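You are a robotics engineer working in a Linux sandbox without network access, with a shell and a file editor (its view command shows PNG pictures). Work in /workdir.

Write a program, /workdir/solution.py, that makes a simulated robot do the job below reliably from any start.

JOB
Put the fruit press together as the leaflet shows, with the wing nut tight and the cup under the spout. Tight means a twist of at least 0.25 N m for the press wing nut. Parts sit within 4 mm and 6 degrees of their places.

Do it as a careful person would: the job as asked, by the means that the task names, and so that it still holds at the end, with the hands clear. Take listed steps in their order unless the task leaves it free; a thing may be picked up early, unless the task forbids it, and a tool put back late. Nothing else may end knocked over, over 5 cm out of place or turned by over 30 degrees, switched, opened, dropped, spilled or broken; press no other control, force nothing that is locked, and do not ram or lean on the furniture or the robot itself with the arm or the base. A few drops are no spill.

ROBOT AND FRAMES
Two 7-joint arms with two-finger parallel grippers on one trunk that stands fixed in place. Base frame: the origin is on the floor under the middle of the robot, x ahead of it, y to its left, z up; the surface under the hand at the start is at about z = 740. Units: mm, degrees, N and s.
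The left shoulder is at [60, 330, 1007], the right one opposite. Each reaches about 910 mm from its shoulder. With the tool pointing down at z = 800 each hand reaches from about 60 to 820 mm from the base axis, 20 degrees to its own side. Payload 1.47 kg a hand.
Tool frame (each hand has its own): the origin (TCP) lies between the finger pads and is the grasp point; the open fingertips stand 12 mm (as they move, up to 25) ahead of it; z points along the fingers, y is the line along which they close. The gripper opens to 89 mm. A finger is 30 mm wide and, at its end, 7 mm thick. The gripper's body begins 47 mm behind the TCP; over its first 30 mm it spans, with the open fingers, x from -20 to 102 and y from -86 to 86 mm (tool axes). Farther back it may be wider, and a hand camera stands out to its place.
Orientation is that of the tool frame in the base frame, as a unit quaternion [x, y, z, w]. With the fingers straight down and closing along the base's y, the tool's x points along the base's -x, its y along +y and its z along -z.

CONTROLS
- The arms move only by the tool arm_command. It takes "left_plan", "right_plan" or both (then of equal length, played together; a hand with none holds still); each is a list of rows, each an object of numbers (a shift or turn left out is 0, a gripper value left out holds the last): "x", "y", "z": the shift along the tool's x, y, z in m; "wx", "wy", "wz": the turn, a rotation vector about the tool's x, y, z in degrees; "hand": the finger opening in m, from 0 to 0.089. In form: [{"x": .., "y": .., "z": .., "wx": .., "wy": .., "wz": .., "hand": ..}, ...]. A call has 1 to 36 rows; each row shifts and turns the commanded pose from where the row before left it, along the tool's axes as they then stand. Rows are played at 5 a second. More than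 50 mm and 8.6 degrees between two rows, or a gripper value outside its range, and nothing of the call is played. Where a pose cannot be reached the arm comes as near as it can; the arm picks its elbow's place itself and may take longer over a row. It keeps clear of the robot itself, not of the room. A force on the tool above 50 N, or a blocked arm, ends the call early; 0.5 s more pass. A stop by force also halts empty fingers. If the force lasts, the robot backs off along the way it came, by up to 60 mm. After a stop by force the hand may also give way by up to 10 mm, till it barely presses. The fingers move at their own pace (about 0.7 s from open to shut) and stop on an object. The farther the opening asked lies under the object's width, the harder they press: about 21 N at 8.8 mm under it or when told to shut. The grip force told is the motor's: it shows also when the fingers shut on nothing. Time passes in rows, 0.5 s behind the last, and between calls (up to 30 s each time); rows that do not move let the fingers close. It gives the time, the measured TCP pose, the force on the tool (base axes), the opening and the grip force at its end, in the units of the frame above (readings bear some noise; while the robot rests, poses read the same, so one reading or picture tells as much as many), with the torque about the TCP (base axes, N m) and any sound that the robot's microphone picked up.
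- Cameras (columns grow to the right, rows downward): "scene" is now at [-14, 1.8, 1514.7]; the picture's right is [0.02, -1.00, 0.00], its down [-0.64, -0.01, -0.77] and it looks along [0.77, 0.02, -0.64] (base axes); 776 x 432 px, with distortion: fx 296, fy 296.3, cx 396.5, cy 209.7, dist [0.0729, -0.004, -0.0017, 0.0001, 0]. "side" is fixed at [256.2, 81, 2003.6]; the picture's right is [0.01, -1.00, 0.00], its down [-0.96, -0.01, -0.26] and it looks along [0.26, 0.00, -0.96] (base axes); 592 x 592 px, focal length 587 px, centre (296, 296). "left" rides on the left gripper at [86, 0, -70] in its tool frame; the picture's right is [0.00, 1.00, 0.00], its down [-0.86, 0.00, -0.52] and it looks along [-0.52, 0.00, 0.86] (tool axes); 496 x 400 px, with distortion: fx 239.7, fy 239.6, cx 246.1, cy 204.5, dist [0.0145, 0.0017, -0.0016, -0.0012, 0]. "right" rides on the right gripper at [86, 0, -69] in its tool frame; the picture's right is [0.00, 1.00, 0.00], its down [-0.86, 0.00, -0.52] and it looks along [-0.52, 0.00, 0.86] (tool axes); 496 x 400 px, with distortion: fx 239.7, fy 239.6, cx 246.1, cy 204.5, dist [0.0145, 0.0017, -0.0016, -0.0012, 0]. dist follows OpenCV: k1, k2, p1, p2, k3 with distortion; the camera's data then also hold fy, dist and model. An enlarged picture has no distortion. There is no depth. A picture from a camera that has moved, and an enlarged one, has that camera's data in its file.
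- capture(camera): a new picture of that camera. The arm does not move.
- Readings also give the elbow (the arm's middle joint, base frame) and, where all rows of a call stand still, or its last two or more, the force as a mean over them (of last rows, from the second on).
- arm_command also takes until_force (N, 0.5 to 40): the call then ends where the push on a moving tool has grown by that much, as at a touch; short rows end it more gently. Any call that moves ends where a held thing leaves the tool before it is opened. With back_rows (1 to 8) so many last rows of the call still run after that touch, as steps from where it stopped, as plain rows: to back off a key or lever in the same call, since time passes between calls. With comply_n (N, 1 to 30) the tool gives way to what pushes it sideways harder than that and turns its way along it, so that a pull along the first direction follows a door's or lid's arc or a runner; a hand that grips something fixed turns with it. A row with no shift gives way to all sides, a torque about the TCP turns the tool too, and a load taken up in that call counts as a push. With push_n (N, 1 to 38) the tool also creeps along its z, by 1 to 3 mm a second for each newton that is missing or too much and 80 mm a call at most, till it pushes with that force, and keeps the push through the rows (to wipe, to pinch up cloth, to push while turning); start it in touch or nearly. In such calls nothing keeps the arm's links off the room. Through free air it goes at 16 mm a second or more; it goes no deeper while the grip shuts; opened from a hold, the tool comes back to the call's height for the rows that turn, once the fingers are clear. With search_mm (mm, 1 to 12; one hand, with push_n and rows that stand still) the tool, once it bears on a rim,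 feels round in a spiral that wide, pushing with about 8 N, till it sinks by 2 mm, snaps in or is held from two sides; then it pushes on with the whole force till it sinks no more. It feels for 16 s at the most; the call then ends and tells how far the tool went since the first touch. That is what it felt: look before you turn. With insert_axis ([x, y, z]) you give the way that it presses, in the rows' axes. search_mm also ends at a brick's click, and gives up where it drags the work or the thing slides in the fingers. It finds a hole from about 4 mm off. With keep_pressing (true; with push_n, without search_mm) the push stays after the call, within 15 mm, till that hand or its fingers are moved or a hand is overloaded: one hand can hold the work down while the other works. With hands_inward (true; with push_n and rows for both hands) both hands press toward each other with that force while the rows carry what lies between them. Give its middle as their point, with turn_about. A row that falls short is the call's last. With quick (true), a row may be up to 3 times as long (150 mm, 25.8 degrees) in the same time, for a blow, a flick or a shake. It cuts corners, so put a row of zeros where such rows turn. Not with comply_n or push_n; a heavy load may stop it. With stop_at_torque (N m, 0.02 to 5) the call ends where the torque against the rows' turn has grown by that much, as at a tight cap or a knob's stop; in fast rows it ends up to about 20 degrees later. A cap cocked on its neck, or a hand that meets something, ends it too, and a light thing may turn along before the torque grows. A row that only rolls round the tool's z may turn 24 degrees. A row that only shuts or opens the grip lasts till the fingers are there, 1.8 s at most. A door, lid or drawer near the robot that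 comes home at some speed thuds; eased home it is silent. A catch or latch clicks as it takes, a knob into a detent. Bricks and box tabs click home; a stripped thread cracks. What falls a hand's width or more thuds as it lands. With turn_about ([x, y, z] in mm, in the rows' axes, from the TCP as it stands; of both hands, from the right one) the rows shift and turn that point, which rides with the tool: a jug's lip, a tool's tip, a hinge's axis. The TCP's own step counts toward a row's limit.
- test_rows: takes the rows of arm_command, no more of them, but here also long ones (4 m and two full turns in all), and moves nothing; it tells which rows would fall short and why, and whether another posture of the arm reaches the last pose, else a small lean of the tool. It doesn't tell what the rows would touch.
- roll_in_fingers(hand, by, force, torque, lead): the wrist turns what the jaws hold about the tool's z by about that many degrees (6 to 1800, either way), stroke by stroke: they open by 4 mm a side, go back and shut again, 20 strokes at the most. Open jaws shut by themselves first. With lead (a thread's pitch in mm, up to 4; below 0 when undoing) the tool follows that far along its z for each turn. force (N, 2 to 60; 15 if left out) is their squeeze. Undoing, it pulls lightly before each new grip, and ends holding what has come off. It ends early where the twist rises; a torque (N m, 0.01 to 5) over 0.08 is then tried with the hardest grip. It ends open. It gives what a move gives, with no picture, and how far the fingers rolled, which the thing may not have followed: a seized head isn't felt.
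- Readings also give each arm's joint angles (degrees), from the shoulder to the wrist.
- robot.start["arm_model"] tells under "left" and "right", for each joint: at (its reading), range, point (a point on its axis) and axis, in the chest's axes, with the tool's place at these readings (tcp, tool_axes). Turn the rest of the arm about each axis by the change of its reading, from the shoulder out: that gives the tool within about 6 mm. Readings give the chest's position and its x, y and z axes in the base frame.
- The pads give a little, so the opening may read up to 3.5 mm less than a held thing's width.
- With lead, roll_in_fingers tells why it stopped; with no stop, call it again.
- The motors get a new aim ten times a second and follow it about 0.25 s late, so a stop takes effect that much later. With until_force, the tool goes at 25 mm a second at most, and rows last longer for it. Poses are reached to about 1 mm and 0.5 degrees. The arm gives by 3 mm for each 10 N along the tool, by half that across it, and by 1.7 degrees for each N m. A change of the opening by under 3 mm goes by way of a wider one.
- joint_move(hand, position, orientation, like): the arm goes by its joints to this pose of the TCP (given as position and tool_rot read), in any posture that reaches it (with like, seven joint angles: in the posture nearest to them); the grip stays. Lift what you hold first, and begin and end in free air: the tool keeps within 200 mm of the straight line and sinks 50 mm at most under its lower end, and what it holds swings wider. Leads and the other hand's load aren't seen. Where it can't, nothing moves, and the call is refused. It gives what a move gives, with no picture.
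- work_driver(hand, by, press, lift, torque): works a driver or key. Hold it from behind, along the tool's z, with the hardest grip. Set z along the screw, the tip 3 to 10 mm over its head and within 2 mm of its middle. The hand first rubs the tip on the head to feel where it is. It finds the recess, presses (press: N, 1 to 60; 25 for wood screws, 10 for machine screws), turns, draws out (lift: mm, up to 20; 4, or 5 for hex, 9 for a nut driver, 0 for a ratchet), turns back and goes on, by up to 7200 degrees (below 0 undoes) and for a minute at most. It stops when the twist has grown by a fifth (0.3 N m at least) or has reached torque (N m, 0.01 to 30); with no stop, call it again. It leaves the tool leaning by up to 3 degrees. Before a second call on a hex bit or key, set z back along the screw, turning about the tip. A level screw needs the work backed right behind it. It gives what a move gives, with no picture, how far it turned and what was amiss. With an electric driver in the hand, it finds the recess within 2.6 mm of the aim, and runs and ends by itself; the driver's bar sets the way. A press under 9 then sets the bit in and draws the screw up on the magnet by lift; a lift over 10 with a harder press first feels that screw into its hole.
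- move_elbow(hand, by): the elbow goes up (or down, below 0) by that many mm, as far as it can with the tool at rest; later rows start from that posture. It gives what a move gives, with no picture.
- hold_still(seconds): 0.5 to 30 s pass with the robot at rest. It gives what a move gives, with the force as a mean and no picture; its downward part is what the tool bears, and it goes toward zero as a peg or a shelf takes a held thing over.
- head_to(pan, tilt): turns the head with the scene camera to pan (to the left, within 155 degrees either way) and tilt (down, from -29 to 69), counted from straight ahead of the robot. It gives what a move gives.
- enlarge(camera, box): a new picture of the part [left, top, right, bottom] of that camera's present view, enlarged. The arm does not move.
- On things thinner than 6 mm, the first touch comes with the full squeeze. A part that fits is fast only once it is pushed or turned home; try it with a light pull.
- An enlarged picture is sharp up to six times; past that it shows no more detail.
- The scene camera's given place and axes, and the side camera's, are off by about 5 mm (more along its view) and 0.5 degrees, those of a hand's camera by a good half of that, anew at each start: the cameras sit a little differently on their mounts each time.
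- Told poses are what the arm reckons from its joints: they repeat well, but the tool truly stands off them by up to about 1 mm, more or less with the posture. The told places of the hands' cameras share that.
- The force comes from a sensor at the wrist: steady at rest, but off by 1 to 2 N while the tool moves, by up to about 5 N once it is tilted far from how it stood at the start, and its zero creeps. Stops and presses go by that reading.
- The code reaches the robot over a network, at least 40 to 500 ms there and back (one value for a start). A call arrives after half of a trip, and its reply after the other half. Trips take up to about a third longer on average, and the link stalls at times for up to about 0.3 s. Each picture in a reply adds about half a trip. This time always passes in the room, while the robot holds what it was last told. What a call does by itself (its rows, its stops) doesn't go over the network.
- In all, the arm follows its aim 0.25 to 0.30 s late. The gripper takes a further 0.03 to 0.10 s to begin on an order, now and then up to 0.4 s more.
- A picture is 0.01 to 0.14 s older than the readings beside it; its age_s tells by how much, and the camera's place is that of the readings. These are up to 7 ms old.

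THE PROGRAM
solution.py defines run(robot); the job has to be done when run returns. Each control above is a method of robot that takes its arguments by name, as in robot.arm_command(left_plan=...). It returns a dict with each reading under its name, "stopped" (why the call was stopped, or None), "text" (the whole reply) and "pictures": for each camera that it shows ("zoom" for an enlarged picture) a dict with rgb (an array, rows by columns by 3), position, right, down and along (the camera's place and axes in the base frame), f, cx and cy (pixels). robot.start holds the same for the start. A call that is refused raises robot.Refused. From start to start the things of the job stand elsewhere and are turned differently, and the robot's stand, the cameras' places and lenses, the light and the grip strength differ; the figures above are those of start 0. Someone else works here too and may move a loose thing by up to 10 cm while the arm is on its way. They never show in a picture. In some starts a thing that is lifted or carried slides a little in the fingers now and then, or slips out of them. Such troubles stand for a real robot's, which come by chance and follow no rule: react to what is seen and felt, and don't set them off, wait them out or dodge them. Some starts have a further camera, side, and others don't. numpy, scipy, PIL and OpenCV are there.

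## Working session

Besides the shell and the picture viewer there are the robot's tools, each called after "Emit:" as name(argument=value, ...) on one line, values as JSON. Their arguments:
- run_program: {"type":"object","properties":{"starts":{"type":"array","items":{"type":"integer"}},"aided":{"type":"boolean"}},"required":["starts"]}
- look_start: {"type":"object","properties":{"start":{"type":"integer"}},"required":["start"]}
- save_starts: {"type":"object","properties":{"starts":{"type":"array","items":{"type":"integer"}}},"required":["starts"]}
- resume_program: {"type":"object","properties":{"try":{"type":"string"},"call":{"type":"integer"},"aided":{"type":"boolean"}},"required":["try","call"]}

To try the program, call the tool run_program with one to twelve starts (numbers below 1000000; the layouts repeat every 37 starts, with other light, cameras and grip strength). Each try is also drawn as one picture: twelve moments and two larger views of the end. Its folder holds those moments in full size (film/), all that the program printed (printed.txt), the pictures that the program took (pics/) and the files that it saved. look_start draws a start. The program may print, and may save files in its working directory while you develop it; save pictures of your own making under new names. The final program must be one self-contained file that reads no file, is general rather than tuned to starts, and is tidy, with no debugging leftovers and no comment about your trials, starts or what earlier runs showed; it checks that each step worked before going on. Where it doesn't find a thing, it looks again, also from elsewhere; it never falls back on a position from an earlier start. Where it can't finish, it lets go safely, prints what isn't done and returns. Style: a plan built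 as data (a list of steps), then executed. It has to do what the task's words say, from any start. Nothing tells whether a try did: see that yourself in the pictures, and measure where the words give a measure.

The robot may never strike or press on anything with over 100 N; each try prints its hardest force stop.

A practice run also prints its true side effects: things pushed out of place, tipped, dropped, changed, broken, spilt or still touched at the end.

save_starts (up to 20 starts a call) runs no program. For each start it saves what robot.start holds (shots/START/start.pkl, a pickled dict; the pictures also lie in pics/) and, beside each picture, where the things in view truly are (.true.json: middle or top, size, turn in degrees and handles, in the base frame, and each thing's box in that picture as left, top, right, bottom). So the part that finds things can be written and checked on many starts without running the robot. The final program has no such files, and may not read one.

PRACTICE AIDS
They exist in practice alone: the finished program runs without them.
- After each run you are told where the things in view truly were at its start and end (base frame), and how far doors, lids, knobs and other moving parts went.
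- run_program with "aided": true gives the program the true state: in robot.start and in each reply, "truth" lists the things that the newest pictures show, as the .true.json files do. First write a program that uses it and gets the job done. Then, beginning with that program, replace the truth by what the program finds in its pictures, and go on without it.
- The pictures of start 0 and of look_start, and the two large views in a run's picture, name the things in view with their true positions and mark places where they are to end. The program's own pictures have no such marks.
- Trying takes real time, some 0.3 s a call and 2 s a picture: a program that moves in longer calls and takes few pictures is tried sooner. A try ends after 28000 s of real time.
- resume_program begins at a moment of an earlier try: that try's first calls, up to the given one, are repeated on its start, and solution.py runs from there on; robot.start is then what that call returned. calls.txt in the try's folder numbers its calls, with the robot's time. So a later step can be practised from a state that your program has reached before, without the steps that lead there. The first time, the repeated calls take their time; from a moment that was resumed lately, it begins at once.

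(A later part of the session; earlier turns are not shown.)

```bash
cd /workdir; sed -n 271,520p src/f_job.py
```

```text
        bench, points = self.bench, part.placing[:3] + BODIES[part.kind].inside @ turn_of(part.placing).T
        skin = SHAPES[part.kind].extent(part.placing)[:, 2].max() - points[:, 2].max()
        tops = [point + skin * UP for point in points
                if not any(length((other - point)[:2]) < other[2] - point[2] - 5 for other in points)]
        options = []
        for arm in bench.arms:
            poses = arm.unwound(touches(tops))
            ways = np.stack([poses - np.c_[45 * axes_of(poses)[..., 2], np.zeros((len(poses), 3))], poses], 1)
            merit = arm.merit(ways, 0)
            wear = [100 * self.tried.count((arm, pose[4])) for pose in poses]
            order = np.argsort(length(poses[:, :3] - points.mean(0)) / 4 - merit + wear)
            options.append((arm, ways[order[merit[order] > 0]][:80]))
        least = min(1.0, bench.room.clearance(points[None], np.zeros(len(points)), ("tray",))[0] - 1)
        outward = bearing(points.mean(0) - bench.press[:3])
        for distance, angle in itertools.product((50, 85, 130), sorted(range(-120, 121, 12), key=abs)):
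            shift = distance * heading(outward + angle)
            track = np.linspace(points, points + shift, 8)
            end = track[-1].mean(0)[:2]
            if bench.room.clearance(track, np.zeros(len(points)), ("tray",)).min() > least \
                    and (bench.on_to_table(end) == end).all():
                for arm, ways in options:
                    ways = np.hstack([ways[:, :1], np.linspace(ways[:, 1], moved(ways[:, 1], shift), 3, axis=1)])
                    merit = arm.merit(ways, 0) if len(ways) else []
                    yield from ((arm, way) for way in ways[np.argsort(merit)[-1:]] if np.max(merit) > 0)

    def way_aside(self, part):
        """A drag after which a hand can take the stray up, or else the longest, if there is any."""
        drag = None
        for drag in self.drags(part):
            if self.way_for(replace(part, placing=moved(part.placing, 0.8 * (drag[1][-1] - drag[1][1])[:3]))):
                break
        return drag

    def draw_aside(self, part, arm, way):
        """Presses the fingertips on a stray and draws it along."""
        gate, touch, _, end = way
        self.tried.append((arm, touch[4]))
        self.bench.use(arm).travel(gate, 0)
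        self.bench.lose(part)
        if arm.feel(touch + 0.4 * (touch - gate), 3):
            arm.wipe((end - touch)[:3], 5)
        arm.move(arm.aim + gate - touch)

    def rescue(self, part):
        """Stands a stray up at a free place, or brings it into the open; tells whether a hand got at it."""
        solids = self.bench.room.things.pop(part)
        way = self.way_for(part)
        aside = not way and self.way_aside(part)
        self.bench.room.things[part] = solids
        if way:
            hold, stopover = way
            part.placing, hold.part = hold.part.placing, part
            self.tried.append((hold.arm, hold.grip.lean, hold.grip.low))
            if stopover.slot:
                self.bench.locate_rack(hold.arm)
                stopover.placing = self.bench.in_rack(stopover.slot)
            self.take(hold)
            self.set_down(stopover)
            self.tried.clear()
        elif aside:
            self.draw_aside(part, *aside)
        return bool(way or aside)

    def reseat(self, part, placing):
        """Lifts a stray that has fallen into its place, and seats it there with care."""
        home = Part(part.kind, placing, stray=part.kind != "slat", amid=("tray", "stack"))
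        self.bench.forget(part)
        hold = self.best_hold([home], place_of(home))
        self.bench.put(home, placing)
        if hold:
            self.take(hold)
            self.set_down(home)
        self.bench.forget(home)

    def set_down(self, stopover):
        self.blocked.append(stopover.placing)
        self.hold.awry = True
        seat, grip, slat = self.bring(place_of(stopover)), self.hold.grip, stopover.kind == "slat"
        self.insert(seat, 3, 12 if slat else 30)
        self.blocked.pop()
        self.bench.put(stopover, moved(stopover.placing, at(self.hold.arm.aim - seat, 0)))
        self.release(9 if slat else 20, SHAPES[stopover.kind].height - grip.low + 12)

    def approach(self, hold):
        """Takes the open hand to just over the part; gives the pose in which to grip it."""
        arm, part, grip = self.bench.use(hold.arm), hold.part, hold.grip
        if part.kind != "slat" and not part.stray:
            self.bench.locate(arm, part, place_of(part).rate(arm, grip)[1])
        source = place_of(part)
        merit, yaw = source.rate(arm, grip)
        if merit <= 0:
            raise Trouble(f"the {part.kind} has moved out of the hand's reach")
        goal, way_out = grip.pose(source.foot, yaw, source.tilt), unit(source.shifts[-1])
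        hand = goal[:3] + hand_points(grip.width) @ axes_of(goal).T
        rise = (SHAPES[part.kind].extent(part.placing) @ way_out).max() - (hand @ way_out).min() + 9
        arm.travel(moved(goal, rise * way_out), grip.opening)
        if part.stray:
            return goal
        if part.kind == "slat":
            yaw += self.sight_slat(arm, part)
        elif self.bench.offset(arm, part.kind, part.placing) > 3:
            raise Trouble(f"the {part.kind} has been moved")
        return grip.pose(part.placing, yaw)

    def take(self, hold, rise=None):
        self.failed.append(hold.arm)
        goal = self.approach(hold)
        arm, part, grip, source = hold.arm, hold.part, hold.grip, place_of(hold.part)
        gate, opening = arm.aim.copy(), arm.opening
        if arm.feel(moved(goal, -grip.plunge * UP), 4):
            if (arm.pose - goal)[:3] @ unit(source.shifts[-1]) > (-2 if grip.plunge else 3):
                arm.move(gate)
                if part.kind == "slat" and not part.stray:
                    self.bench.lose(part)
                raise Trouble(f"the fingers met something on their way to the {part.kind}")
            arm.move(moved(arm.pose, (1.2 if grip.plunge else 3) * UP))
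        arm.grip(0)
        if not hold.kept:
            self.bench.lose(part)
            arm.grip(opening)
            arm.move(gate)
            raise Trouble(f"the fingers missed the {part.kind}")
        hold.grip = grip.measured(tipped(arm.pose, -source.tilt, source.foot[:3]), source.foot)
        arm.load = (SHAPES[part.kind].extent(part.placing) - arm.pose[:3]) @ axes_of(arm.pose)
        self.hold, self.failed = hold, []
        self.bench.forget(part)
        arm.move(moved(goal, (rise or length(source.shifts[-1])) * UP))
        self.check_hold()

    def sight_slat(self, arm, slat):
        """Corrects a slat's placing by a look from just above; gives the change of its yaw."""
        expected, placing = slat.placing, self.bench.measure_slat(arm, slat.placing)
        if placing is None:
            self.bench.locate_rack(arm)
            if length((slat.placing - expected)[:2]) < 5:
                self.bench.lose(slat)
            raise Trouble("the slat is not where it was")
        if slat.slot is not None:
            self.bench.put_rack(moved(self.bench.rack, at(placing - self.bench.in_rack(slat.slot), 0)))
        slat.placing = np.r_[placing[:3] + turn_of(placing) @ (105 * UP) - 105 * UP, placing[3], 0, 0]
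        return placing[3] - expected[3]

    def check_hold(self):
        if not self.hold.kept:
            raise Trouble(f"the {self.hold.part.kind} slipped out of the fingers")

    def bring(self, target):
        """Carries the held part to the target's last shift; gives the pose at the target."""
        arm, grip = self.hold.arm, self.hold.grip
        seat = grip.pose(target.foot, target.rate(arm, grip)[1], target.tilt)
        arm.travel(moved(seat, target.shifts[-1]))
        self.check_hold()
        return seat

    def lower(self, seat, force, step=5.0):
        """Lowers the held part till it rests on something; gives its height over the seat."""
        arm, before = self.hold.arm, math.inf
        while True:
            arm.feel(np.r_[seat[:2], seat[2] - 4.5, arm.aim[3:]], force, step)
            self.check_hold()
            height = arm.pose[2] - seat[2]
            if height < 2 or height > before - 2:
                return height
            before = height

    def insert(self, seat, force, slack):
        """Lowers the held part to its seat, and tries round for the way in if it lands on a rim."""
        arm, kind, start = self.hold.arm, self.hold.part.kind, self.hold.arm.aim.copy()
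        height = self.lower(seat, force)
        for along, across in PECKS if kind == "slat" else ():
            if height >= slack:
                place = seat[:3] + along * heading(seat[3]) + across * heading(seat[3] + 90)
                above = np.r_[arm.aim[:2], seat[2] + height + 3, arm.aim[3:]]
                arm.move(above, np.r_[place[:2], above[2:]])
                height = self.lower(np.r_[place, seat[3:]], force)
        if height >= slack and kind != "slat":
            arm.search(force, 7)
            height = self.lower(np.r_[arm.aim[:2], seat[2:]], force)
        if not -3.5 < height < slack:
            arm.move(np.r_[arm.aim[:2], start[2:]], step=10)
            raise Trouble(f"the {kind} does not find its seat")

    def release(self, spare, rise):
        arm, grip = self.hold.arm, self.hold.grip
        arm.grip(grip.width + min(spare, grip.spare))
        arm.load, self.hold = NO_LOAD, None
        arm.move(moved(arm.aim, rise * UP))

    def empty(self):
        """Leaves the hands empty: what they still hold is put back, what they have lost is noted."""
        if self.hold is None:
            return
        self.hold.arm.grip(0)
        if self.hold.kept:
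            return self.put_back()
        self.bench.lose(Part(self.hold.part.kind, self.hold.arm.pose))
        self.release(9, 30 * (self.hold.arm.aim[2] < 1000))


class Fork:
    """The open fingers on both sides of the nut's hub, where they can drive its wings round."""
    OPENING, HEIGHT, LIFT = 46.0, 993.0, 42.0
    PLAY = 46.0

    def __init__(self, arm, press):
        self.arm, self.middle = arm, at(press, self.HEIGHT)
        self.last = bearing(self.middle - arm.shoulder) - 90
        self.placed = False
        for slant in (0, 3, 6, 9, 12):
            self.tilt = slant * heading(self.last)
            if arm.ease(self.pose(self.last, self.LIFT)[None])[0] > 6:
                break

    def pose(self, yaw, lift=0.0):
        middle = self.middle + lift * UP
        return tipped(pose_of(middle, yaw), self.tilt, middle)

    def roll(self, start, end, step, lift=0.0):
        return [self.pose(yaw, lift) for yaw in (start, *sweep(start, end, step), end)]

    def straddle(self, wings):
        """Comes down between the wings, as far back as the wrist allows; tells whether it got there."""
        arm = self.arm
        first = self.last + 60 + (wings - self.PLAY / 2 - self.last - 60) % 180
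        if self.placed:
            arm.arrive(arm.play(self.roll(arm.aim[3], first, 23, self.LIFT)))
        else:
            arm.travel(self.pose(first, self.LIFT), self.OPENING)
        self.placed = not arm.feel(self.pose(first), 6, step=10)
        if not self.placed:
            arm.move(self.pose(first, self.LIFT))
        return self.placed

    def drive(self, free, torque):
        """Makes one stroke, quickly while the nut runs free; tells whether it resists with this torque."""
        arm, idle = self.arm, self.arm.twist
        brake = np.clip(arm.aim[3] - self.PLAY / 2 - free, self.last, arm.aim[3])
        seated = arm.play(self.roll(arm.aim[3], brake, 16) + self.roll(brake, self.last, 3), stop_at_torque=0.3)
        while seated and arm.twist - idle < torque and arm.aim[3] > self.last - 55:
            arm.play(self.roll(arm.aim[3], arm.aim[3] - 4, 2))
        return arm.twist - idle >= torque

    def back_off(self):
        """Turns back till the fingers stand clear of the wings."""
        self.arm.play(self.roll(self.arm.aim[3], self.arm.aim[3] + 12, 6))

    def leave(self):
        yaw = self.arm.aim[3] + 12
        self.arm.move(self.pose(yaw), self.pose(yaw, self.LIFT))
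```

```bash
cd /workdir; cat src/e_bench.py
```

```text
# ---------------------------------------------------------------------------- finding things

@dataclass(eq=False)
class Part:
    """A loose part. A slat in the rack has a slot: its place in the rack's own frame. A stray is
    a part that is not standing where it should. The hand may come near the things it is amid."""
    kind: str
    placing: np.ndarray = None
    slot: tuple = None
    stray: bool = False
    amid: tuple = ()


SLOTS = [(x, y, 6.0) for y in (-66, 0, 66) for x in (-90, -30, 30, 90)]
PRESS_SOLIDS = ("board", "tray", "stack", "basket")


def around(place, radius, z):
    return circle(radius, z)[::3, :3] + at(place, 0)


def fit_press(views, rough):
    """The press's placing, the share of its edges found, and the mount of the views' camera."""
    for view in views:
        view.remount(np.zeros(6))
    rays = [(view, unit(at(tray, POCKET_TOP - 6) - view.eye))
            for view in views for tray in spot([view], SHAPES["tray"], rough, 40)[:1]]

    def misses(values):
        gaps = [np.cross(at(values, POCKET_TOP - 6) - view.eye - view.axes @ values[2:], ray) for view, ray in rays]
        return np.concatenate([*gaps, values[2:] / 4, (values[:2] - rough[:2]) / 20])

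    values = least_squares(misses, np.r_[rough[:2], 0, 0, 0]).x
    fits = []
    for spans in ((4, 2.5), (6, 4, 2.5), (9, 6, 4, 2.5)):
        guess, mount = placing_of(values, yaw=rough[3]), np.r_[values[2:], 0, 0, 0]
        guess, _, mount = fit(views, tray_outline, guess, (6, 6, 0, 4, 0, 0), spans, mount)
        fits.append(fit(views, ring_outline, guess, (4, 4, 0, 2, 0, 0), (3, 2, 1, 0.7), mount))
    return max(fits, key=lambda found: found[1])


class Bench:
    """Knows where the press and the loose parts are, and looks for them."""
    TABLE_HALF = np.array([330.0, 590.0])
    ROBOT_FRONT = 185.0

    def __init__(self, robot):
        self.link, self.room = Link(robot), Room(wall=-520.0)
        self.arms = left, right = [Arm(self.link, self.room, side) for side in ("left", "right")]
        left.other, right.other = right, left
        self.room.things.update(
            robot=[Prism((-20, 0), 1700, 60), *(Prism(arm.shoulder, 1000, 85) for arm in self.arms)],
            stack=[], basket=[],
            unseen=[Prism((700, 0), SPINDLE_TOP, half=(450, 1200))])
        self.press = self.head_mount = self.rack = None
        self.wanted = {"plate": 1, "spacer": 3, "hoop": 1, "washer": 1, "nut": 1, "cup": 1}
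        self.parts = [Part("slat", slot=slot) for slot in SLOTS]
        self.on_table, self.bare = [], []

    def loose(self, kind):
        return [part for part in self.parts if part.kind == kind and not part.stray]

    def strays(self):
        return [part for part in self.parts if part.stray]

    def put(self, part, placing):
        """Notes where a loose part stands."""
        part.placing = placing
        if part not in self.parts:
            self.parts.append(part)
        self.room.things[part] = [SHAPES[part.kind].solid(placing)]

    def forget(self, part):
        self.parts.remove(part)
        self.room.things.pop(part, None)

    def lose(self, part):
        """Notes that a part is no longer at its placing, but likely near it."""
        if part in self.parts:
            self.forget(part)
        self.parts.append(Part(part.kind, part.placing, stray=True))

    def in_rack(self, slot):
        return self.rack + np.r_[turn_of(self.rack) @ slot, 0, 0, 0]

    def put_rack(self, placing):
        if self.rack is not None:
            placing[3] = self.rack[3] + wrap(placing[3] - self.rack[3], 180)
        self.rack = placing
        self.room.things["rack"] = [SHAPES["rack"].solid(placing)]
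        for slat in self.parts:
            if slat.slot is not None:
                self.put(slat, self.in_rack(slat.slot))
                self.on_table.append(slat.placing[:2])

    def on_press(self, points):
        solids = [solid for name in PRESS_SOLIDS for solid in self.room.things[name]]
        return any(solid.distance(points).min() < 0 for solid in solids)

    def under_tray(self, part):
        points = SHAPES[part.kind].extent(part.placing)
        return ((length(points[:, :2] - self.press[:2]) < 101) & (points[:, 2] < TRAY_FLOOR - 12)).any()

    def on_to_table(self, place):
        """The nearest place that lies between the things seen on the table, and so on the table too."""
        low, high = np.min(self.on_table, axis=0) - 30, np.max([*self.on_table, self.press[:2] + 220], axis=0)
        return np.clip(place[:2], low, high)

    def free_places(self, shape):
        """Placings on the table, between the things seen on it, with room for the shape."""
        low, high = np.min(self.on_table, axis=0), np.max(self.on_table, axis=0)
        places = np.array([(x, y, TABLE + 5) for x in np.arange(low[0], high[0], 40)
                           for y in np.arange(low[1], high[1], 40)])
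        gaps = self.room.clearance(places[:, None], np.array([shape.radius]), ("table",))
        return [placing_of(place) for place in places[gaps > 20]]

    def use(self, arm):
        arm.other.park()
        if abs(arm.reading("joint angles")[2]) > 80:
            arm.park()
        return arm

    def by_distance(self, place):
        return sorted(self.arms, key=lambda arm: length(arm.shoulder[:2] - place[:2]))

    # ---- the press

    def overview(self, pan):
        for arm in self.arms:
            arm.park()
        self.link.call("head_to", pan=float(pan), tilt=55.0)
        return View(self.link.picture("scene"), self.head_mount)

    def set_press(self, placing):
        self.press = placing
        self.room.wall = min(placing[1] - 780, -520.0)
        self.room.things["spindle"] = [Prism(placing, SPINDLE_TOP, 7)]
        self.room.things["tray"] = [
            Prism(placing, POCKET_TOP, 100, bottom=TRAY_FLOOR - 12), Prism(placing, TRAY_FLOOR, 84),
            Prism(placing[:3] + 115 * heading(placing[3]), POCKET_TOP - 8, half=(16, 13), yaw=placing[3])]
        self.room.things["board"] = [
            Prism(placing[:3] + 37.5 * heading(placing[3]), BOARD_TOP, half=(143, 105), yaw=placing[3])]

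    def find_press(self):
        for pan in (0, 40, -40):
            view = self.overview(pan)
            for tray in spot([view], SHAPES["tray"], (600, 0), (400, 700)):
                close = View(self.link.picture("scene", view.box_round(around(tray, 220, BOARD_TOP))))
                for board in spot([close], SHAPES["board"], tray, 12):
                    for arm in self.arms:
                        arm.press = None
                    return self.set_press(placing_of(tray, yaw=board[3]))
        raise Trouble("the press is not in sight")

    def calibrate(self, arm):
        """Measures the press, and how the hand's camera is mounted, from three sides."""
        points = np.vstack([around(self.press, 100, POCKET_TOP), at(self.press, SPINDLE_TOP)])
        outward = bearing(self.press[:3] - arm.shoulder)
        views = []
        for turn, aside, z in ((-115, 0, 1020), (0, 85, 1070), (115, 0, 1020)):
            shift = aside * heading(outward + 90 * np.sign(wrap(self.press[3] - outward)))
            self.use(arm).travel(arm.vantage(points, z, outward + turn, shift))
            views.append(arm.look(around(self.press, 115, POCKET_TOP)))
        placing, share, mount = fit_press(views, self.press)
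        if share < 0.5:
            raise Trouble(f"the {arm.side} camera cannot make out the press")
        arm.press, arm.mount = placing, mount

    def measure_press(self):
        near, far = self.by_distance(self.press)
        if near.press is None:
            self.calibrate(near)
            self.set_press(near.press)
        if far.press is None and length(far.shoulder[:2] - self.press[:2]) < 830:
            self.calibrate(far)

    def follow_press(self):
        """Makes up for a small shift of the press, which stands loose on the table."""
        arm = self.use(self.by_distance(self.press)[0])
        points = around(self.press, 105, POCKET_TOP)
        arm.travel(arm.vantage(points, 1040, bearing(self.press[:3] - arm.shoulder)))
        placing, share = best_fit(arm.look(points), tray_outline, arm.press, (3, 3, 0, 2, 0, 0), (3, 2, 1),
                                  (-6, 0, 6))
        shift = placing - arm.press
        if share > 0.25 and length(shift) > 1.5:
            for each in self.arms:
                each.press = None if each.press is None else each.press + shift
            self.set_press(arm.press)

    # ---- the loose things

    def survey(self):
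        """Finds the leaflet, the rack and the parts on the table anew."""
        whole = self.overview(bearing(self.press[:3]))
        if self.head_mount is None:
            for tray in spot([whole], SHAPES["tray"], self.press, 40)[:1]:
                self.head_mount = np.r_[(self.press - tray)[:3] @ whole.axes, 0, 0, 0]
                whole.remount(self.head_mount)
        for placing in spot([whole], SHAPES["leaflet"], self.press[:2] + (220, 0), (180, 350))[:1]:
            self.room.things["leaflet"] = [Leaflet(placing, placing[3])]
        views = []
        for side in (1, -1):
            corners = [(x, side * y, 0) for x in (-270, 300) for y in (0, self.TABLE_HALF[1])]
            box = whole.box_round(self.press[:3] + corners)
            views.append(View(self.link.picture("scene", box), self.head_mount))
        for part in [part for kind in self.wanted for part in self.loose(kind) if part.placing[2] == TABLE]:
            self.forget(part)
        racks = self.spot_rack(views, self.press, self.TABLE_HALF)
        if racks and (self.rack is None or all(length((rack - self.rack)[:2]) > 30 for rack in racks)):
            self.put_rack(racks[0])
        if self.rack is None:
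            raise Trouble("the rack is not in sight")
        self.room.things.pop("unseen", None)
        self.gather(views, self.press, self.TABLE_HALF, trusted=1.2)
        for place in self.press[:2] + list(itertools.product((-150, 160), (240, 460, 0, -240, -460))):
            if self.missing():
                with contextlib.suppress(Trouble):
                    self.gather([self.peek(place)], place, (180, 170))

    def spot_rack(self, views, centre, half):
        """Placings at which the views show the rack, the clearest first. The board has its colour too."""
        seen = [each for view in views for each in sightings(view, SHAPES["rack"], centre, half, apart=40)]
        return [placing for _, placing in sorted(seen, key=lambda each: -each[0])
                if not self.on_press(placed(rectangle(98, 66, 0), placing)[:, :3])][:3]

    def peek(self, place):
        """A wide picture from above of what the head may not see."""
        arm = self.use(self.by_distance(place)[0])
        arm.travel(arm.vantage(around(place, 70, TABLE), 1010, bearing(at(place, 0) - arm.shoulder)), 89)
        return arm.look()

    def missing(self):
        found = [part.kind for part in self.parts if part in self.room.things]
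        return [kind for kind, count in self.wanted.items() if found.count(kind) < count]

    def may_stand(self, kind, placing, eye):
        """Whether a part may stand here, be seen from this eye, and not be one that is known."""
        taken = [part.placing for part in self.parts if part in self.room.things]
        taken += [place for other, place in self.bare if other == kind]
        return (placing[0] > self.ROBOT_FRONT and all(length((placing - other)[:2]) > 35 for other in taken)
                and self.room.things["rack"][0].distance(placing[:3]) > 0
                and not self.on_press(np.linspace(at(placing, TABLE + SHAPES[kind].height), eye, 80)))

    def confirm(self, kind, placing):
        """The placing of a part as seen from close by; None if there is no such part."""
        arm = self.by_distance(placing)[0]
        with contextlib.suppress(Trouble):
            return self.measure(arm, SHAPES[kind], placing, bearing(placing[:3] - arm.shoulder))
        return None

    def gather(self, views, centre, half, trusted=math.inf):
        """Notes the missing parts that the views show; all but the trusted ones after a look from close by."""
        seen = [(score / SHAPES[kind].least_score, kind, placing) for kind in self.missing() for view in views
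                for score, placing in sightings(view, SHAPES[kind], centre, half, strictness=0.6)]
        checks = 4
        for clearness, kind, placing in sorted(seen, key=lambda each: -each[0]):
            if checks and kind in self.missing() and self.may_stand(kind, placing, views[0].eye):
                checks -= clearness < trusted
                found = self.confirm(kind, placing) if clearness < trusted else placing
                if found is not None:
                    self.put(Part(kind), found)
                    self.on_table.append(found[:2])
        for part in self.strays():
            if len(self.loose(part.kind)) == self.wanted.get(part.kind):
                self.forget(part)

    def look_round(self, points, enlarged):
        """Pictures of the points from three sides."""
        arm, views = self.by_distance(points.mean(0))[0], []
        outward = bearing(points.mean(0) - arm.shoulder)
        for turn in (-115, 0, 115):
            self.use(arm).travel(arm.vantage(points, max(1020, points[:, 2].max() + 70), outward + turn), 89)
            views.append(arm.look(points if enlarged else None))
        return views

    def known(self, kind):
        """The placings of the parts of this kind that have been seen, the slats in the press included."""
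        seen = [part.placing for part in self.parts if part.kind == kind and part in self.room.things]
        return seen + [solid.place for solid in self.room.things["basket"] if kind == "slat" and any(solid.half)]

    def pale_things(self):
        """Points round each of the slats and spacers whose places are known."""
        things = [SHAPES[kind].extent(placing) for kind in ("slat", "spacer") for placing in self.known(kind)]
        return things + [np.vstack([around(solid.place, solid.radius, z) for z in (TRAY_FLOOR + 40, solid.top)])
                         for solid in self.room.things["stack"]]

    def inspect(self, kind, guess):
        """The placing of a part in any attitude as seen from three sides, and the share of its edges found."""
        points = SHAPES[kind].extent(guess)
        return BODIES[kind].fit(self.look_round(points + 15 * unit(points - points.mean(0)), True), guess)

    def measure_stray(self, part, guess):
        """Takes a close look at where a stray may lie; tells whether it is there."""
        placing, share = self.inspect(part.kind, guess)
        ends = BODIES[part.kind].attitudes(placing)
        found = share > 0.6 and all(length((end - other)[:3]) > 6 for end in ends for other in self.known(part.kind))
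        if found:
            self.put(part, ends[0])
        return found

    def find_stray(self, part, likely=()):
        """Looks for a stray where it was last, at likely placings and round about; tells whether it is found."""
        likely = [part.placing] if self.room.things.pop(part, None) else likely
        if any(self.measure_stray(part, guess) for guess in likely):
            return True
        for offset in (np.zeros(3), *(230 * heading(np.arange(0, 360, 60)))):
            place = self.on_to_table(part.placing[:3] + offset)
            with contextlib.suppress(Trouble):
                views = self.look_round(around(place, 75, BOARD_TOP), False)
                search = Search(views, BODIES[part.kind], self.room, self.pale_things())
                if any(self.measure_stray(part, guess) for guess in search.placings(place)):
                    return True
        return False

    def locate_rack(self, arm):
        points = around(self.rack, 110, TABLE)
        self.use(arm).travel(arm.vantage(points, 1030, bearing(self.rack[:3] - arm.shoulder)))
        view = arm.look()
        fits = [best_fit(view, rack_outline, guess, (5, 5, 0, 3, 0, 0), (5, 3, 1.5), range(-16, 17, 8))
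                for guess in (self.rack, *self.spot_rack([view], self.rack, 130))]
        placing, share = max(fits, key=lambda found: found[1])
        if share < 0.27:
            raise Trouble("the rack is not where it was")
        self.put_rack(placing)

    def measure(self, arm, shape, placing, yaw):
        """The placing of a thing as seen from close by; None if it is not about where expected."""
        top = placing[2] + shape.height
        points = around(placing, shape.radius + 18, top - 5)
        self.use(arm).travel(arm.vantage(points, top + 60 + shape.radius, yaw))
        view = arm.look(points)
        for guess in spot([view], shape, placing, 16, placing[2], strictness=0.4):
            placing, share, _ = fit([view], shape.outline, guess, (3, 3, 0, 6 * (len(shape.yaws) > 1), 0, 0))
            if share > 0.45:
                return placing
        return None

    def locate(self, arm, part, yaw):
        """Measures a part, and follows it if it has been moved."""
        shape = SHAPES[part.kind]
        others, expected = [other.placing for other in self.parts if other is not part], part.placing
        for turn in (0, 0, 90):
            placing = self.measure(arm, shape, part.placing, yaw + turn)
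            if placing is not None:
                return self.put(part, placing)
            for guess in spot([arm.look()], shape, part.placing, 130, strictness=0.7):
                if guess[0] > self.ROBOT_FRONT and all(length((guess - other)[:2]) > 35 for other in others):
                    self.put(part, guess)
                    break
        part.placing = expected
        self.bare.append((part.kind, expected))
        self.lose(part)
        raise Trouble(f"the {part.kind} is not where it was")

    def locate_mark(self, arm):
        """Measures the cup's place anew, since tightening the nut can turn the press."""
        mark = placing_of(self.press[:3] + CUP_DISTANCE * heading(self.press[3]), BOARD_TOP)
        for turn, shift in ((0, 0), (50, -25), (-50, 25)):
            guess = moved(mark, shift * heading(self.press[3] + 90))
            placing = self.measure(arm, SHAPES["mark"], guess, self.press[3] + turn)
            if placing is not None:
                return placing
        raise Trouble("the cup's ring is not in sight")

    @staticmethod
    def offset(arm, kind, placing, shifts=(0,), least_share=0.3):
        """How far a thing under the hand is from this placing; infinite if it is not seen."""
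        found, share = best_fit(arm.look(), SHAPES[kind].outline, placing, (2, 2, 0, 0, 0, 0), (3, 1.5), shifts)
        return length(found - placing) if share > least_share else math.inf

    @staticmethod
    def measure_slat(arm, placing):
        """The placing of the upright slat that is expected under the hand; None if there is none."""
        view = arm.look(np.vstack([around(placing, 28, placing[2] + z) for z in (55, 115)]))
        placing, share = best_fit(view, slat_outline, placing, (2, 2, 0, 0.7, 0.3, 0.3), (2, 1, 0.6),
                                  np.linspace(-7.5, 7.5, 7))
        return placing if share > 0.6 else None
```

```bash
cd /workdir; cat src/d_arm.py; cat dev/e.py; cat dev/mk.sh
```

```text
# ---------------------------------------------------------------------------- the robot

class Link:
    """Calls the robot and keeps its newest readings."""

    def __init__(self, robot):
        self.robot = robot
        self.readings = robot.start

    def call(self, control, **arguments):
        try:
            reply = getattr(self.robot, control)(**arguments)
        except self.robot.Refused as refusal:
            raise Trouble(f"{control} was refused: {refusal}") from refusal
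        if "left_position" in reply:
            self.readings = reply
        return reply

    def picture(self, camera, box=None):
        if box is None:
            return self.call("capture", camera=camera)["pictures"][camera]
        return self.call("enlarge", camera=camera, box=box)["pictures"]["zoom"]


NO_LOAD = np.zeros((0, 3))


@dataclass
class Posture:
    """For each of some poses: the distance from shoulder to wrist, the wrist's three angles, and
    balls along the links, the elbow last."""
    stretch: np.ndarray
    swivel: np.ndarray
    bend: np.ndarray
    roll: np.ndarray
    balls: np.ndarray


class Arm:
    UPPER, FORE, WRIST, HAND = 297.7, 351.2, 76.0, 247.0
    STRETCH = 646.0
    ROLL_RANGE = 163.0
    BALL_RADII = np.array([50.0, 50, 58, 58, 52, 52, 55, 65])

    def __init__(self, link, room, side):
        self.link, self.room, self.side = link, room, side
        start = link.robot.start
        self.shoulder = np.add(start["chest position"], start["arm_model"][side]["point"][1])
        self.sign = 1 if side == "left" else -1
        self.other = None
        self.load = NO_LOAD
        self.opening = 89.0
        self.mount = np.zeros(6)
        self.press = None
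        self.parked = False
        self.aim = np.zeros(6)
        self.resync()
        self.lens = View(start["pictures"][side])
        self.eye = (self.lens.eye - self.aim[:3]) @ axes_of(self.aim)
        self.eye_axes = axes_of(self.aim).T @ self.lens.axes

    def reading(self, name):
        return np.array(self.link.readings[f"{self.side}_{name}"], float)

    @property
    def pose(self):
        """The measured pose, with its yaw counted like that of the commanded one."""
        angles = Rotation.from_quat(self.reading("tool_rot")).as_euler("ZYX", degrees=True)
        angles = self.aim[3:] + wrap(angles - [0, 0, 180] - self.aim[3:])
        return np.r_[self.reading("position"), angles]

    def resync(self):
        """Takes the measured pose for the commanded one, with its yaw counted as the wrist is turned."""
        self.aim = self.pose
        last_joint = self.reading("joint angles")[6] * self.sign
        self.aim[3] += 360 * round((last_joint - self.posture(self.aim[None]).roll[0]) / 360)

    @property
    def twist(self):
        """The torque with which the hand turns clockwise about its own axis."""
        return -float(self.reading("moment") @ axes_of(self.aim)[:, 2])

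    @property
    def width(self):
        return float(self.reading("grip_width"))

    # ---- what the arm can do

    def posture(self, poses):
        """How the arm would stand at these poses, with its elbow up."""
        axes = axes_of(poses)
        tool = axes[..., 2]
        hub = poses[:, :3] - self.HAND * tool
        inward = square_to(self.shoulder - hub, tool)
        for _ in range(3):
            wrist = hub + self.WRIST * inward
            stretch = length(wrist - self.shoulder)
            along = unit(wrist - self.shoulder)
            above = square_to(UP, along)
            span = np.clip(stretch, 100, self.STRETCH)[:, None]
            ahead = (self.UPPER ** 2 - self.FORE ** 2 + span ** 2) / (2 * span)
            elbow = self.shoulder + ahead * along + np.sqrt(self.UPPER ** 2 - ahead ** 2) * above
            hinge, chord = np.cross(above, along), unit(wrist - elbow)
            forearm = 0.975 * chord + 0.221 * np.cross(hinge, chord)
            inward = -square_to(forearm, tool)
        nominal = poses[:, 3] - bearing(poses[:, :3] - self.shoulder)
        roll = np.degrees(np.arctan2(-dot(inward, axes[..., 1]), -dot(inward, axes[..., 0])))
        swivel, bend = angle_between(hinge, np.cross(forearm, tool)), angle_between(forearm, tool)
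        across = 45 * np.cross(tool, inward)
        balls = [hub + 30 * tool, hub - 20 * tool, wrist + across, wrist - across,
                 *(wrist - back * forearm for back in (80, 160, 240)), elbow]
        return Posture(stretch, swivel, bend, nominal + wrap(roll - nominal), np.stack(balls, 1))

    def ease(self, poses):
        """How far the poses lie inside the arm's limits (about in mm); below 0 is outside."""
        arm, slope = self.posture(poses), angle_between(axes_of(poses)[..., 2], -UP)
        angles = [self.ROLL_RANGE - np.abs(arm.roll), 75 - arm.swivel, arm.bend - 20, 150 - arm.bend, 68 - slope]
        return np.min([self.STRETCH - arm.stretch, arm.stretch - 215, 2 * np.min(angles, axis=0)], axis=0)

    def unwound(self, poses):
        """The same poses with their yaw in the turn that the wrist can take."""
        poses = np.array(poses, float, ndmin=2)
        poses[:, 3] -= 360 * np.round(self.posture(poses).roll / 360)
        return poses

    def body(self, poses, opening, load):
        """The hand, its load and the links as points with radii."""
        points = np.vstack([hand_points(opening), load])
        hand = poses[:, None, :3] + points @ axes_of(poses).transpose(0, 2, 1)
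        return np.hstack([hand, self.posture(poses).balls]), np.r_[np.zeros(len(points)), self.BALL_RADII]

    def gaps(self, points, radii, ignore=()):
        """The least gaps to the room and to the other arm's shoulder."""
        shoulder = Prism(self.other.shoulder, 1300, 120)
        return np.minimum(self.room.clearance(points, radii, ignore), (shoulder.distance(points) - radii).min(1))

    def clearance(self, poses):
        points, radii = self.body(poses, self.opening, self.load)
        gap = self.gaps(points, radii)
        other = self.other.aim[None]
        hand = other[0, :3] - np.outer([30, 110], axes_of(other)[0, :, 2])
        for ball, radius in zip([*hand, *self.other.posture(other).balls[0]], [100, 100, *self.BALL_RADII]):
            gap = np.minimum(gap, (length(points[:, ::4] - ball) - radius - 20).min(1))
        return gap

    def merit(self, ways, opening, ignore=()):
        """How well the empty hand could follow each way (ways by poses by 6); below 0 it cannot."""
        merit = np.minimum(self.ease(ways.reshape(-1, 6)).reshape(ways.shape[:2]).min(1) - 1, 35)
        able = merit > 0
        if able.any():
            points, radii = self.body(ways[able].reshape(-1, 6), opening, NO_LOAD)
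            gaps = self.gaps(points, radii, ("table", *ignore))
            gaps[(points[..., 2] - radii).min(1) < TABLE + 1] = 0
            merit[able] = np.minimum(merit[able], 4 * (gaps.reshape(-1, ways.shape[1]).min(1) - 2.5))
        return merit

    def route(self, goal, margin=14.0):
        """Via poses of the shortest of a family of clear ways to the goal, the goal included.

        If none keeps the margin, a closer one is taken.
        """
        ends = np.array([self.aim, goal])
        end_ease, end_gaps = self.ease(ends), self.clearance(ends)
        least_ease = min(0.0, end_ease.min() - 1)
        if end_ease[1] < min(end_ease[0], 0) - 10 or end_gaps[1] < min(end_gaps[0], 0) - 5:
            raise Trouble(f"the {self.side} hand cannot go to {goal.round()}")

        def clear(start, end):
            poses = between(start, end, 14, 6)
            if self.ease(poses).min() < least_ease:
                return False
            away = length(poses[:, None, :3] - ends[:, :3]) + 2 * length(poses[:, None, 3:] - ends[:, 3:])
            needed = np.minimum(margin, (end_gaps - 1 + 0.15 * away).min(1))
            return all((self.clearance(poses[k::3]) >= needed[k::3]).all()
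                       for k in range(min(3, len(poses))))

        def exits(end):
            back = bearing(self.shoulder - end[:3])
            shifts = [rise * UP + pull * heading(back) + side * heading(back + 90)
                      for rise in (0, 50, 110, 180, 260, 340) for pull in (-90, 0, 70, 170)
                      for side in (0, -130, 130)]
            poses = np.array([moved(end, shift) for shift in shifts])
            return list(poses[self.ease(poses) >= least_ease])

        def cost(*poses):
            changes = np.diff(poses, axis=0)
            return np.hypot(length(changes[:, :3]), length(changes[:, 3:])).sum()

        if clear(self.aim, goal):
            return [goal]
        firsts = [pose for pose in exits(self.aim) if clear(self.aim, pose)]
        lasts = [pose for pose in exits(goal) if clear(pose, goal)]
        pairs = sorted(itertools.product(firsts, lasts), key=lambda pair: cost(self.aim, *pair, goal))
        for first, last in pairs:
            if clear(first, last):
                return [first, last, goal]
        if margin > 4:
            return self.route(goal, 4.0)
        raise Trouble(f"the {self.side} hand has no clear way to {goal.round()}")

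    # ---- moving

    def rows(self, poses, start=None):
        poses = np.array([self.aim if start is None else start, *poses])
        axes = axes_of(poses)
        shifts = np.einsum("ni,nij->nj", np.diff(poses[:, :3], axis=0), axes[:-1]) / 1000
        turns = Rotation.from_matrix(axes[:-1].transpose(0, 2, 1) @ axes[1:]).as_rotvec(degrees=True)
        return [dict(zip(("x", "y", "z", "wx", "wy", "wz"), map(float, (*shift, *turn))))
                for shift, turn in zip(shifts, turns)]

    def play(self, poses, opening=None, **options):
        """Plays the poses and tells why the arm stopped early, if it did."""
        for first in range(0, len(poses), 36):
            part = poses[first:first + 36]
            rows = self.rows(part)
            if opening is not None:
                rows[0]["hand"], self.opening = opening / 1000, opening
            stopped = self.link.call("arm_command", **{f"{self.side}_plan": rows}, **options)["stopped"]
            start, self.aim = self.aim, part[-1].copy()
            if stopped or length(self.pose - self.aim) > 15:
                self.aim = self.nearest_on([start, *part])
                return stopped or "it fell short"
        return None

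    def nearest_on(self, poses):
        """The pose on this way that lies nearest to the measured one."""
        fine = np.vstack([poses[0], *(between(a, b, 0.2, 0.2) for a, b in itertools.pairwise(poses))])
        offset = fine - self.pose
        offset[:, 3] = wrap(offset[:, 3])
        return fine[np.argmin(length(offset))]

    def move(self, *goals, step=40.0, opening=None):
        """Straight moves through free air, with a short rest at each corner."""
        legs = [[*between(a, b, step, 8.0), b] for a, b in itertools.pairwise([self.aim, *goals])]
        self.arrive(self.play(np.vstack(legs), opening))

    def arrive(self, stopped):
        """Checks a move through free air, and makes up for what the commanded pose has drifted."""
        goal = self.aim
        if not stopped and length(self.pose - goal) > 2.5:
            self.aim = self.pose
            stopped = self.play([*between(self.aim, goal, 10, 8), goal], until_force=10)
        offset = self.pose - goal
        if stopped or length(offset[:3]) > 4:
            self.resync()
            raise Trouble(f"the {self.side} hand did not arrive: {stopped or 'it fell short'}")
        self.aim += 0.4 * offset

    def swing(self, pose):
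        """A move by the joints, high over the table, that ends with the elbow up."""
        stretch, _, bend, roll, balls = (value[0] for value in astuple(self.posture(pose[None])))
        outward, upper = bearing(balls[2] + balls[3] - 2 * self.shoulder), balls[-1] - self.shoulder
        tilt = math.degrees(math.atan2(upper @ heading(outward), upper[2]))
        knee = math.acos((self.UPPER ** 2 + self.FORE ** 2 - stretch ** 2) / (2 * self.UPPER * self.FORE))
        like = [-self.sign * outward, tilt - 10, 0, 203 - math.degrees(knee), 0, bend, self.sign * roll]
        reply = self.link.call("joint_move", hand=self.side, position=pose[:3].tolist(),
                               orientation=Rotation.from_matrix(axes_of(pose)).as_quat().tolist(),
                               like=[float(angle) for angle in like])
        self.aim = pose.copy()
        self.arrive(reply["stopped"])

    def aloft(self, pose):
        """The pose high over this one from which the arm may swing."""
        offset = at(pose - [*self.shoulder, 0, 0, 0], 0)
        place = self.shoulder + unit(offset) * np.clip(length(offset), 300, 520)
        return self.unwound(pose_of(at(place, 1130), pose[3]))[0]

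    def travel(self, goal, opening=None):
        if self.parked:
            self.parked = False
            self.swing(self.aloft(goal))
        self.move(*self.route(goal), opening=opening)
        if length(self.reading("elbow") - self.posture(self.aim[None]).balls[0, -1]) > 70:
            self.link.call("move_elbow", hand=self.side, by=200.0)

    def park(self):
        """Takes the hand up and as far to its own side as the room lets it."""
        angles = self.sign * np.array([65.0, 45.0, 25.0, 10.0, 0.0])
        poses = np.array([pose_of(at(self.shoulder + 300 * heading(a), 1200), a, -15) for a in angles])
        pose = poses[np.argmax(self.room.clearance(*self.body(poses, 89.0, self.load)))]
        if length(pose - self.aim) > 10:
            if self.aim[2] < 1100:
                self.move(*self.route(self.aloft(self.aim)))
            self.swing(pose)
        self.parked = True

    def feel(self, goal, force, step=5.0, **options):
        """A slow straight move that ends at a touch; tells whether it did."""
        return bool(self.play(between(self.aim, goal, step, 4), until_force=force, **options))

    def search(self, push, reach):
        """Presses down and feels round for an opening."""
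        down = (-UP @ axes_of(self.aim)).tolist()
        self.link.call("arm_command", **{f"{self.side}_plan": [{}, {}]},
                       push_n=push, search_mm=reach, insert_axis=down)
        self.aim = moved(self.pose, -0.3 * push * UP)

    def wipe(self, shift, push):
        """A slow move on which the hand keeps pressing down."""
        rows = self.rows(between(self.aim, moved(self.aim, shift), 4, 8))
        self.link.call("arm_command", **{f"{self.side}_plan": rows},
                       push_n=push, insert_axis=(-UP @ axes_of(self.aim)).tolist())
        self.resync()

    def grip(self, opening):
        self.link.call("arm_command", **{f"{self.side}_plan": [{"hand": opening / 1000}]})
        self.opening = max(opening, self.width)

    # ---- looking

    def lens_at(self, pose):
        """The hand's camera as it would stand at this pose."""
        axes = axes_of(pose)
        self.lens.told = pose[:3] + axes @ self.eye, axes @ self.eye_axes
        self.lens.remount(self.mount)
        return self.lens

    def vantage(self, points, z, yaw, shift=0.0):
        """A pose at this height, with about this yaw, from which the camera sees all the points."""
        middle = at(points.mean(0), z) + shift
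        pulls, sides, rises = (0, 30, 60, 100, 150, 210, -50, -100), (0, 70, -70), (0, 40, 90, 160)
        options = np.array(list(itertools.product(pulls, sides, rises, range(-180, 180, 20), (0, -25, 25), [0])))
        costs = np.abs(options) @ (1, 4, 1.5, 0.8, 2, 0) + 8 * np.maximum(options[:, 4], 0)
        options = options[np.argsort(costs, kind="stable")]
        shifts = options[:, :3] @ turn_of(placing_of(middle, yaw=bearing(self.shoulder - middle))).T
        poses = self.unwound(pose_of(middle, yaw) + np.c_[shifts, options[:, 3:]])
        for pose in poses[self.ease(poses) > 8]:
            lens = self.lens_at(pose)
            above_fingers = lens.project(points)[:, 1].max() < lens.centre[1] + 0.18 * lens.focal[1]
            if above_fingers and lens.shows(points).all() and self.clearance(pose[None])[0] > 14:
                return pose
        raise Trouble(f"the {self.side} hand cannot look at {middle.round()}")

    def look(self, points=None):
        """A picture from the hand, enlarged round the points if there are any."""
        box = None if points is None else self.lens_at(self.pose).box_round(points)
        return View(self.link.picture(self.side, box), self.mount)

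_bring = Hands.bring
def bring(self, target):
    seat = _bring(self, target); arm = self.hold.arm
    pts = arm.pose[:3] + np.vstack([arm.load, arm.load + [10, 10, 0], arm.load - [10, 10, 0]]) @ axes_of(arm.pose).T
    if INHAND:
        arm.look(pts); _pk.dump((arm.load, self.hold.grip.offset, self.hold.part.kind, arm.mount, arm.pose), open("h%03d.pkl" % Link.n, "wb"))
        mid = (arm.pose[:3] + arm.load @ axes_of(arm.pose).T); mid = (mid.max(0) + mid.min(0)) / 2
        near = sorted(LAST[0].get("truth") or [], key=lambda t: length(np.array(t["centre"]) - mid))[:1]
        for t in near: log("   INHAND", self.hold.part.kind, t["name"], ((t["centre"] - mid) @ turn_of(placing_of((0, 0), 0, arm.pose[3]))).round(1), "tilt", t["tilt"])
    return seat
Hands.bring = bring
INHAND = False
_leave = Fork.leave
def leave(self):
    _leave(self); self.arm.look(); log("   NUTPIC", self.middle, self.arm.mount)
Fork.leave = leave
_release = Hands.release
def release(self, spare, rise):
    h = self.hold; _release(self, spare, rise)
    if h.part.kind in ("nut",) or h.part.kind in ("plate", "washer") and rise > 50: h.arm.look(); log("   AFTER", h.part.kind, h.arm.press, h.arm.mount)
Hands.release = release
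_print = print
def print(*a): _print(*a); log("PRINT", *a)
def run(robot):
    job = Job(robot) if STATE is None else load_state(robot)
    for k, step in enumerate(PLAN + [LAST_STEP]):
        if k < getattr(job, "done", 0): continue
        log("==", step.name); t = _tm.time()
        try: ok = carry_out(job, step)
        except Exception as e: print("CRASH", step.name, repr(e)); log(_tb.format_exc()); return
        if not ok: print("GAVE UP", step.name); save_state(job); return
        job.done = k + 1; log("real %.0f" % (_tm.time() - t)); save_state(job)
    job.bench.link.picture("scene", View(job.bench.link.picture("scene"), job.bench.head_mount).box_round(np.vstack([around(job.bench.press, 180, z) for z in (740, 990)])))
#!/bin/bash
# dev/mk.sh runfile [statefile]
cd /workdir
cat src/[a-z]_*.py dev/log.py > solution.py
if [ -n "$2" ]; then python3 - "$2" >> solution.py <<'P'
import sys,base64,zlib,re
print('STATE = %r\nSTATE_N = %s'%(base64.b64encode(zlib.compress(open(sys.argv[1],'rb').read())),re.search(r'state_(\d+)',sys.argv[1]).group(1)))
P
else echo "STATE = None" >> solution.py; fi
cat $1 >> solution.py
python3 -m py_compile solution.py
```

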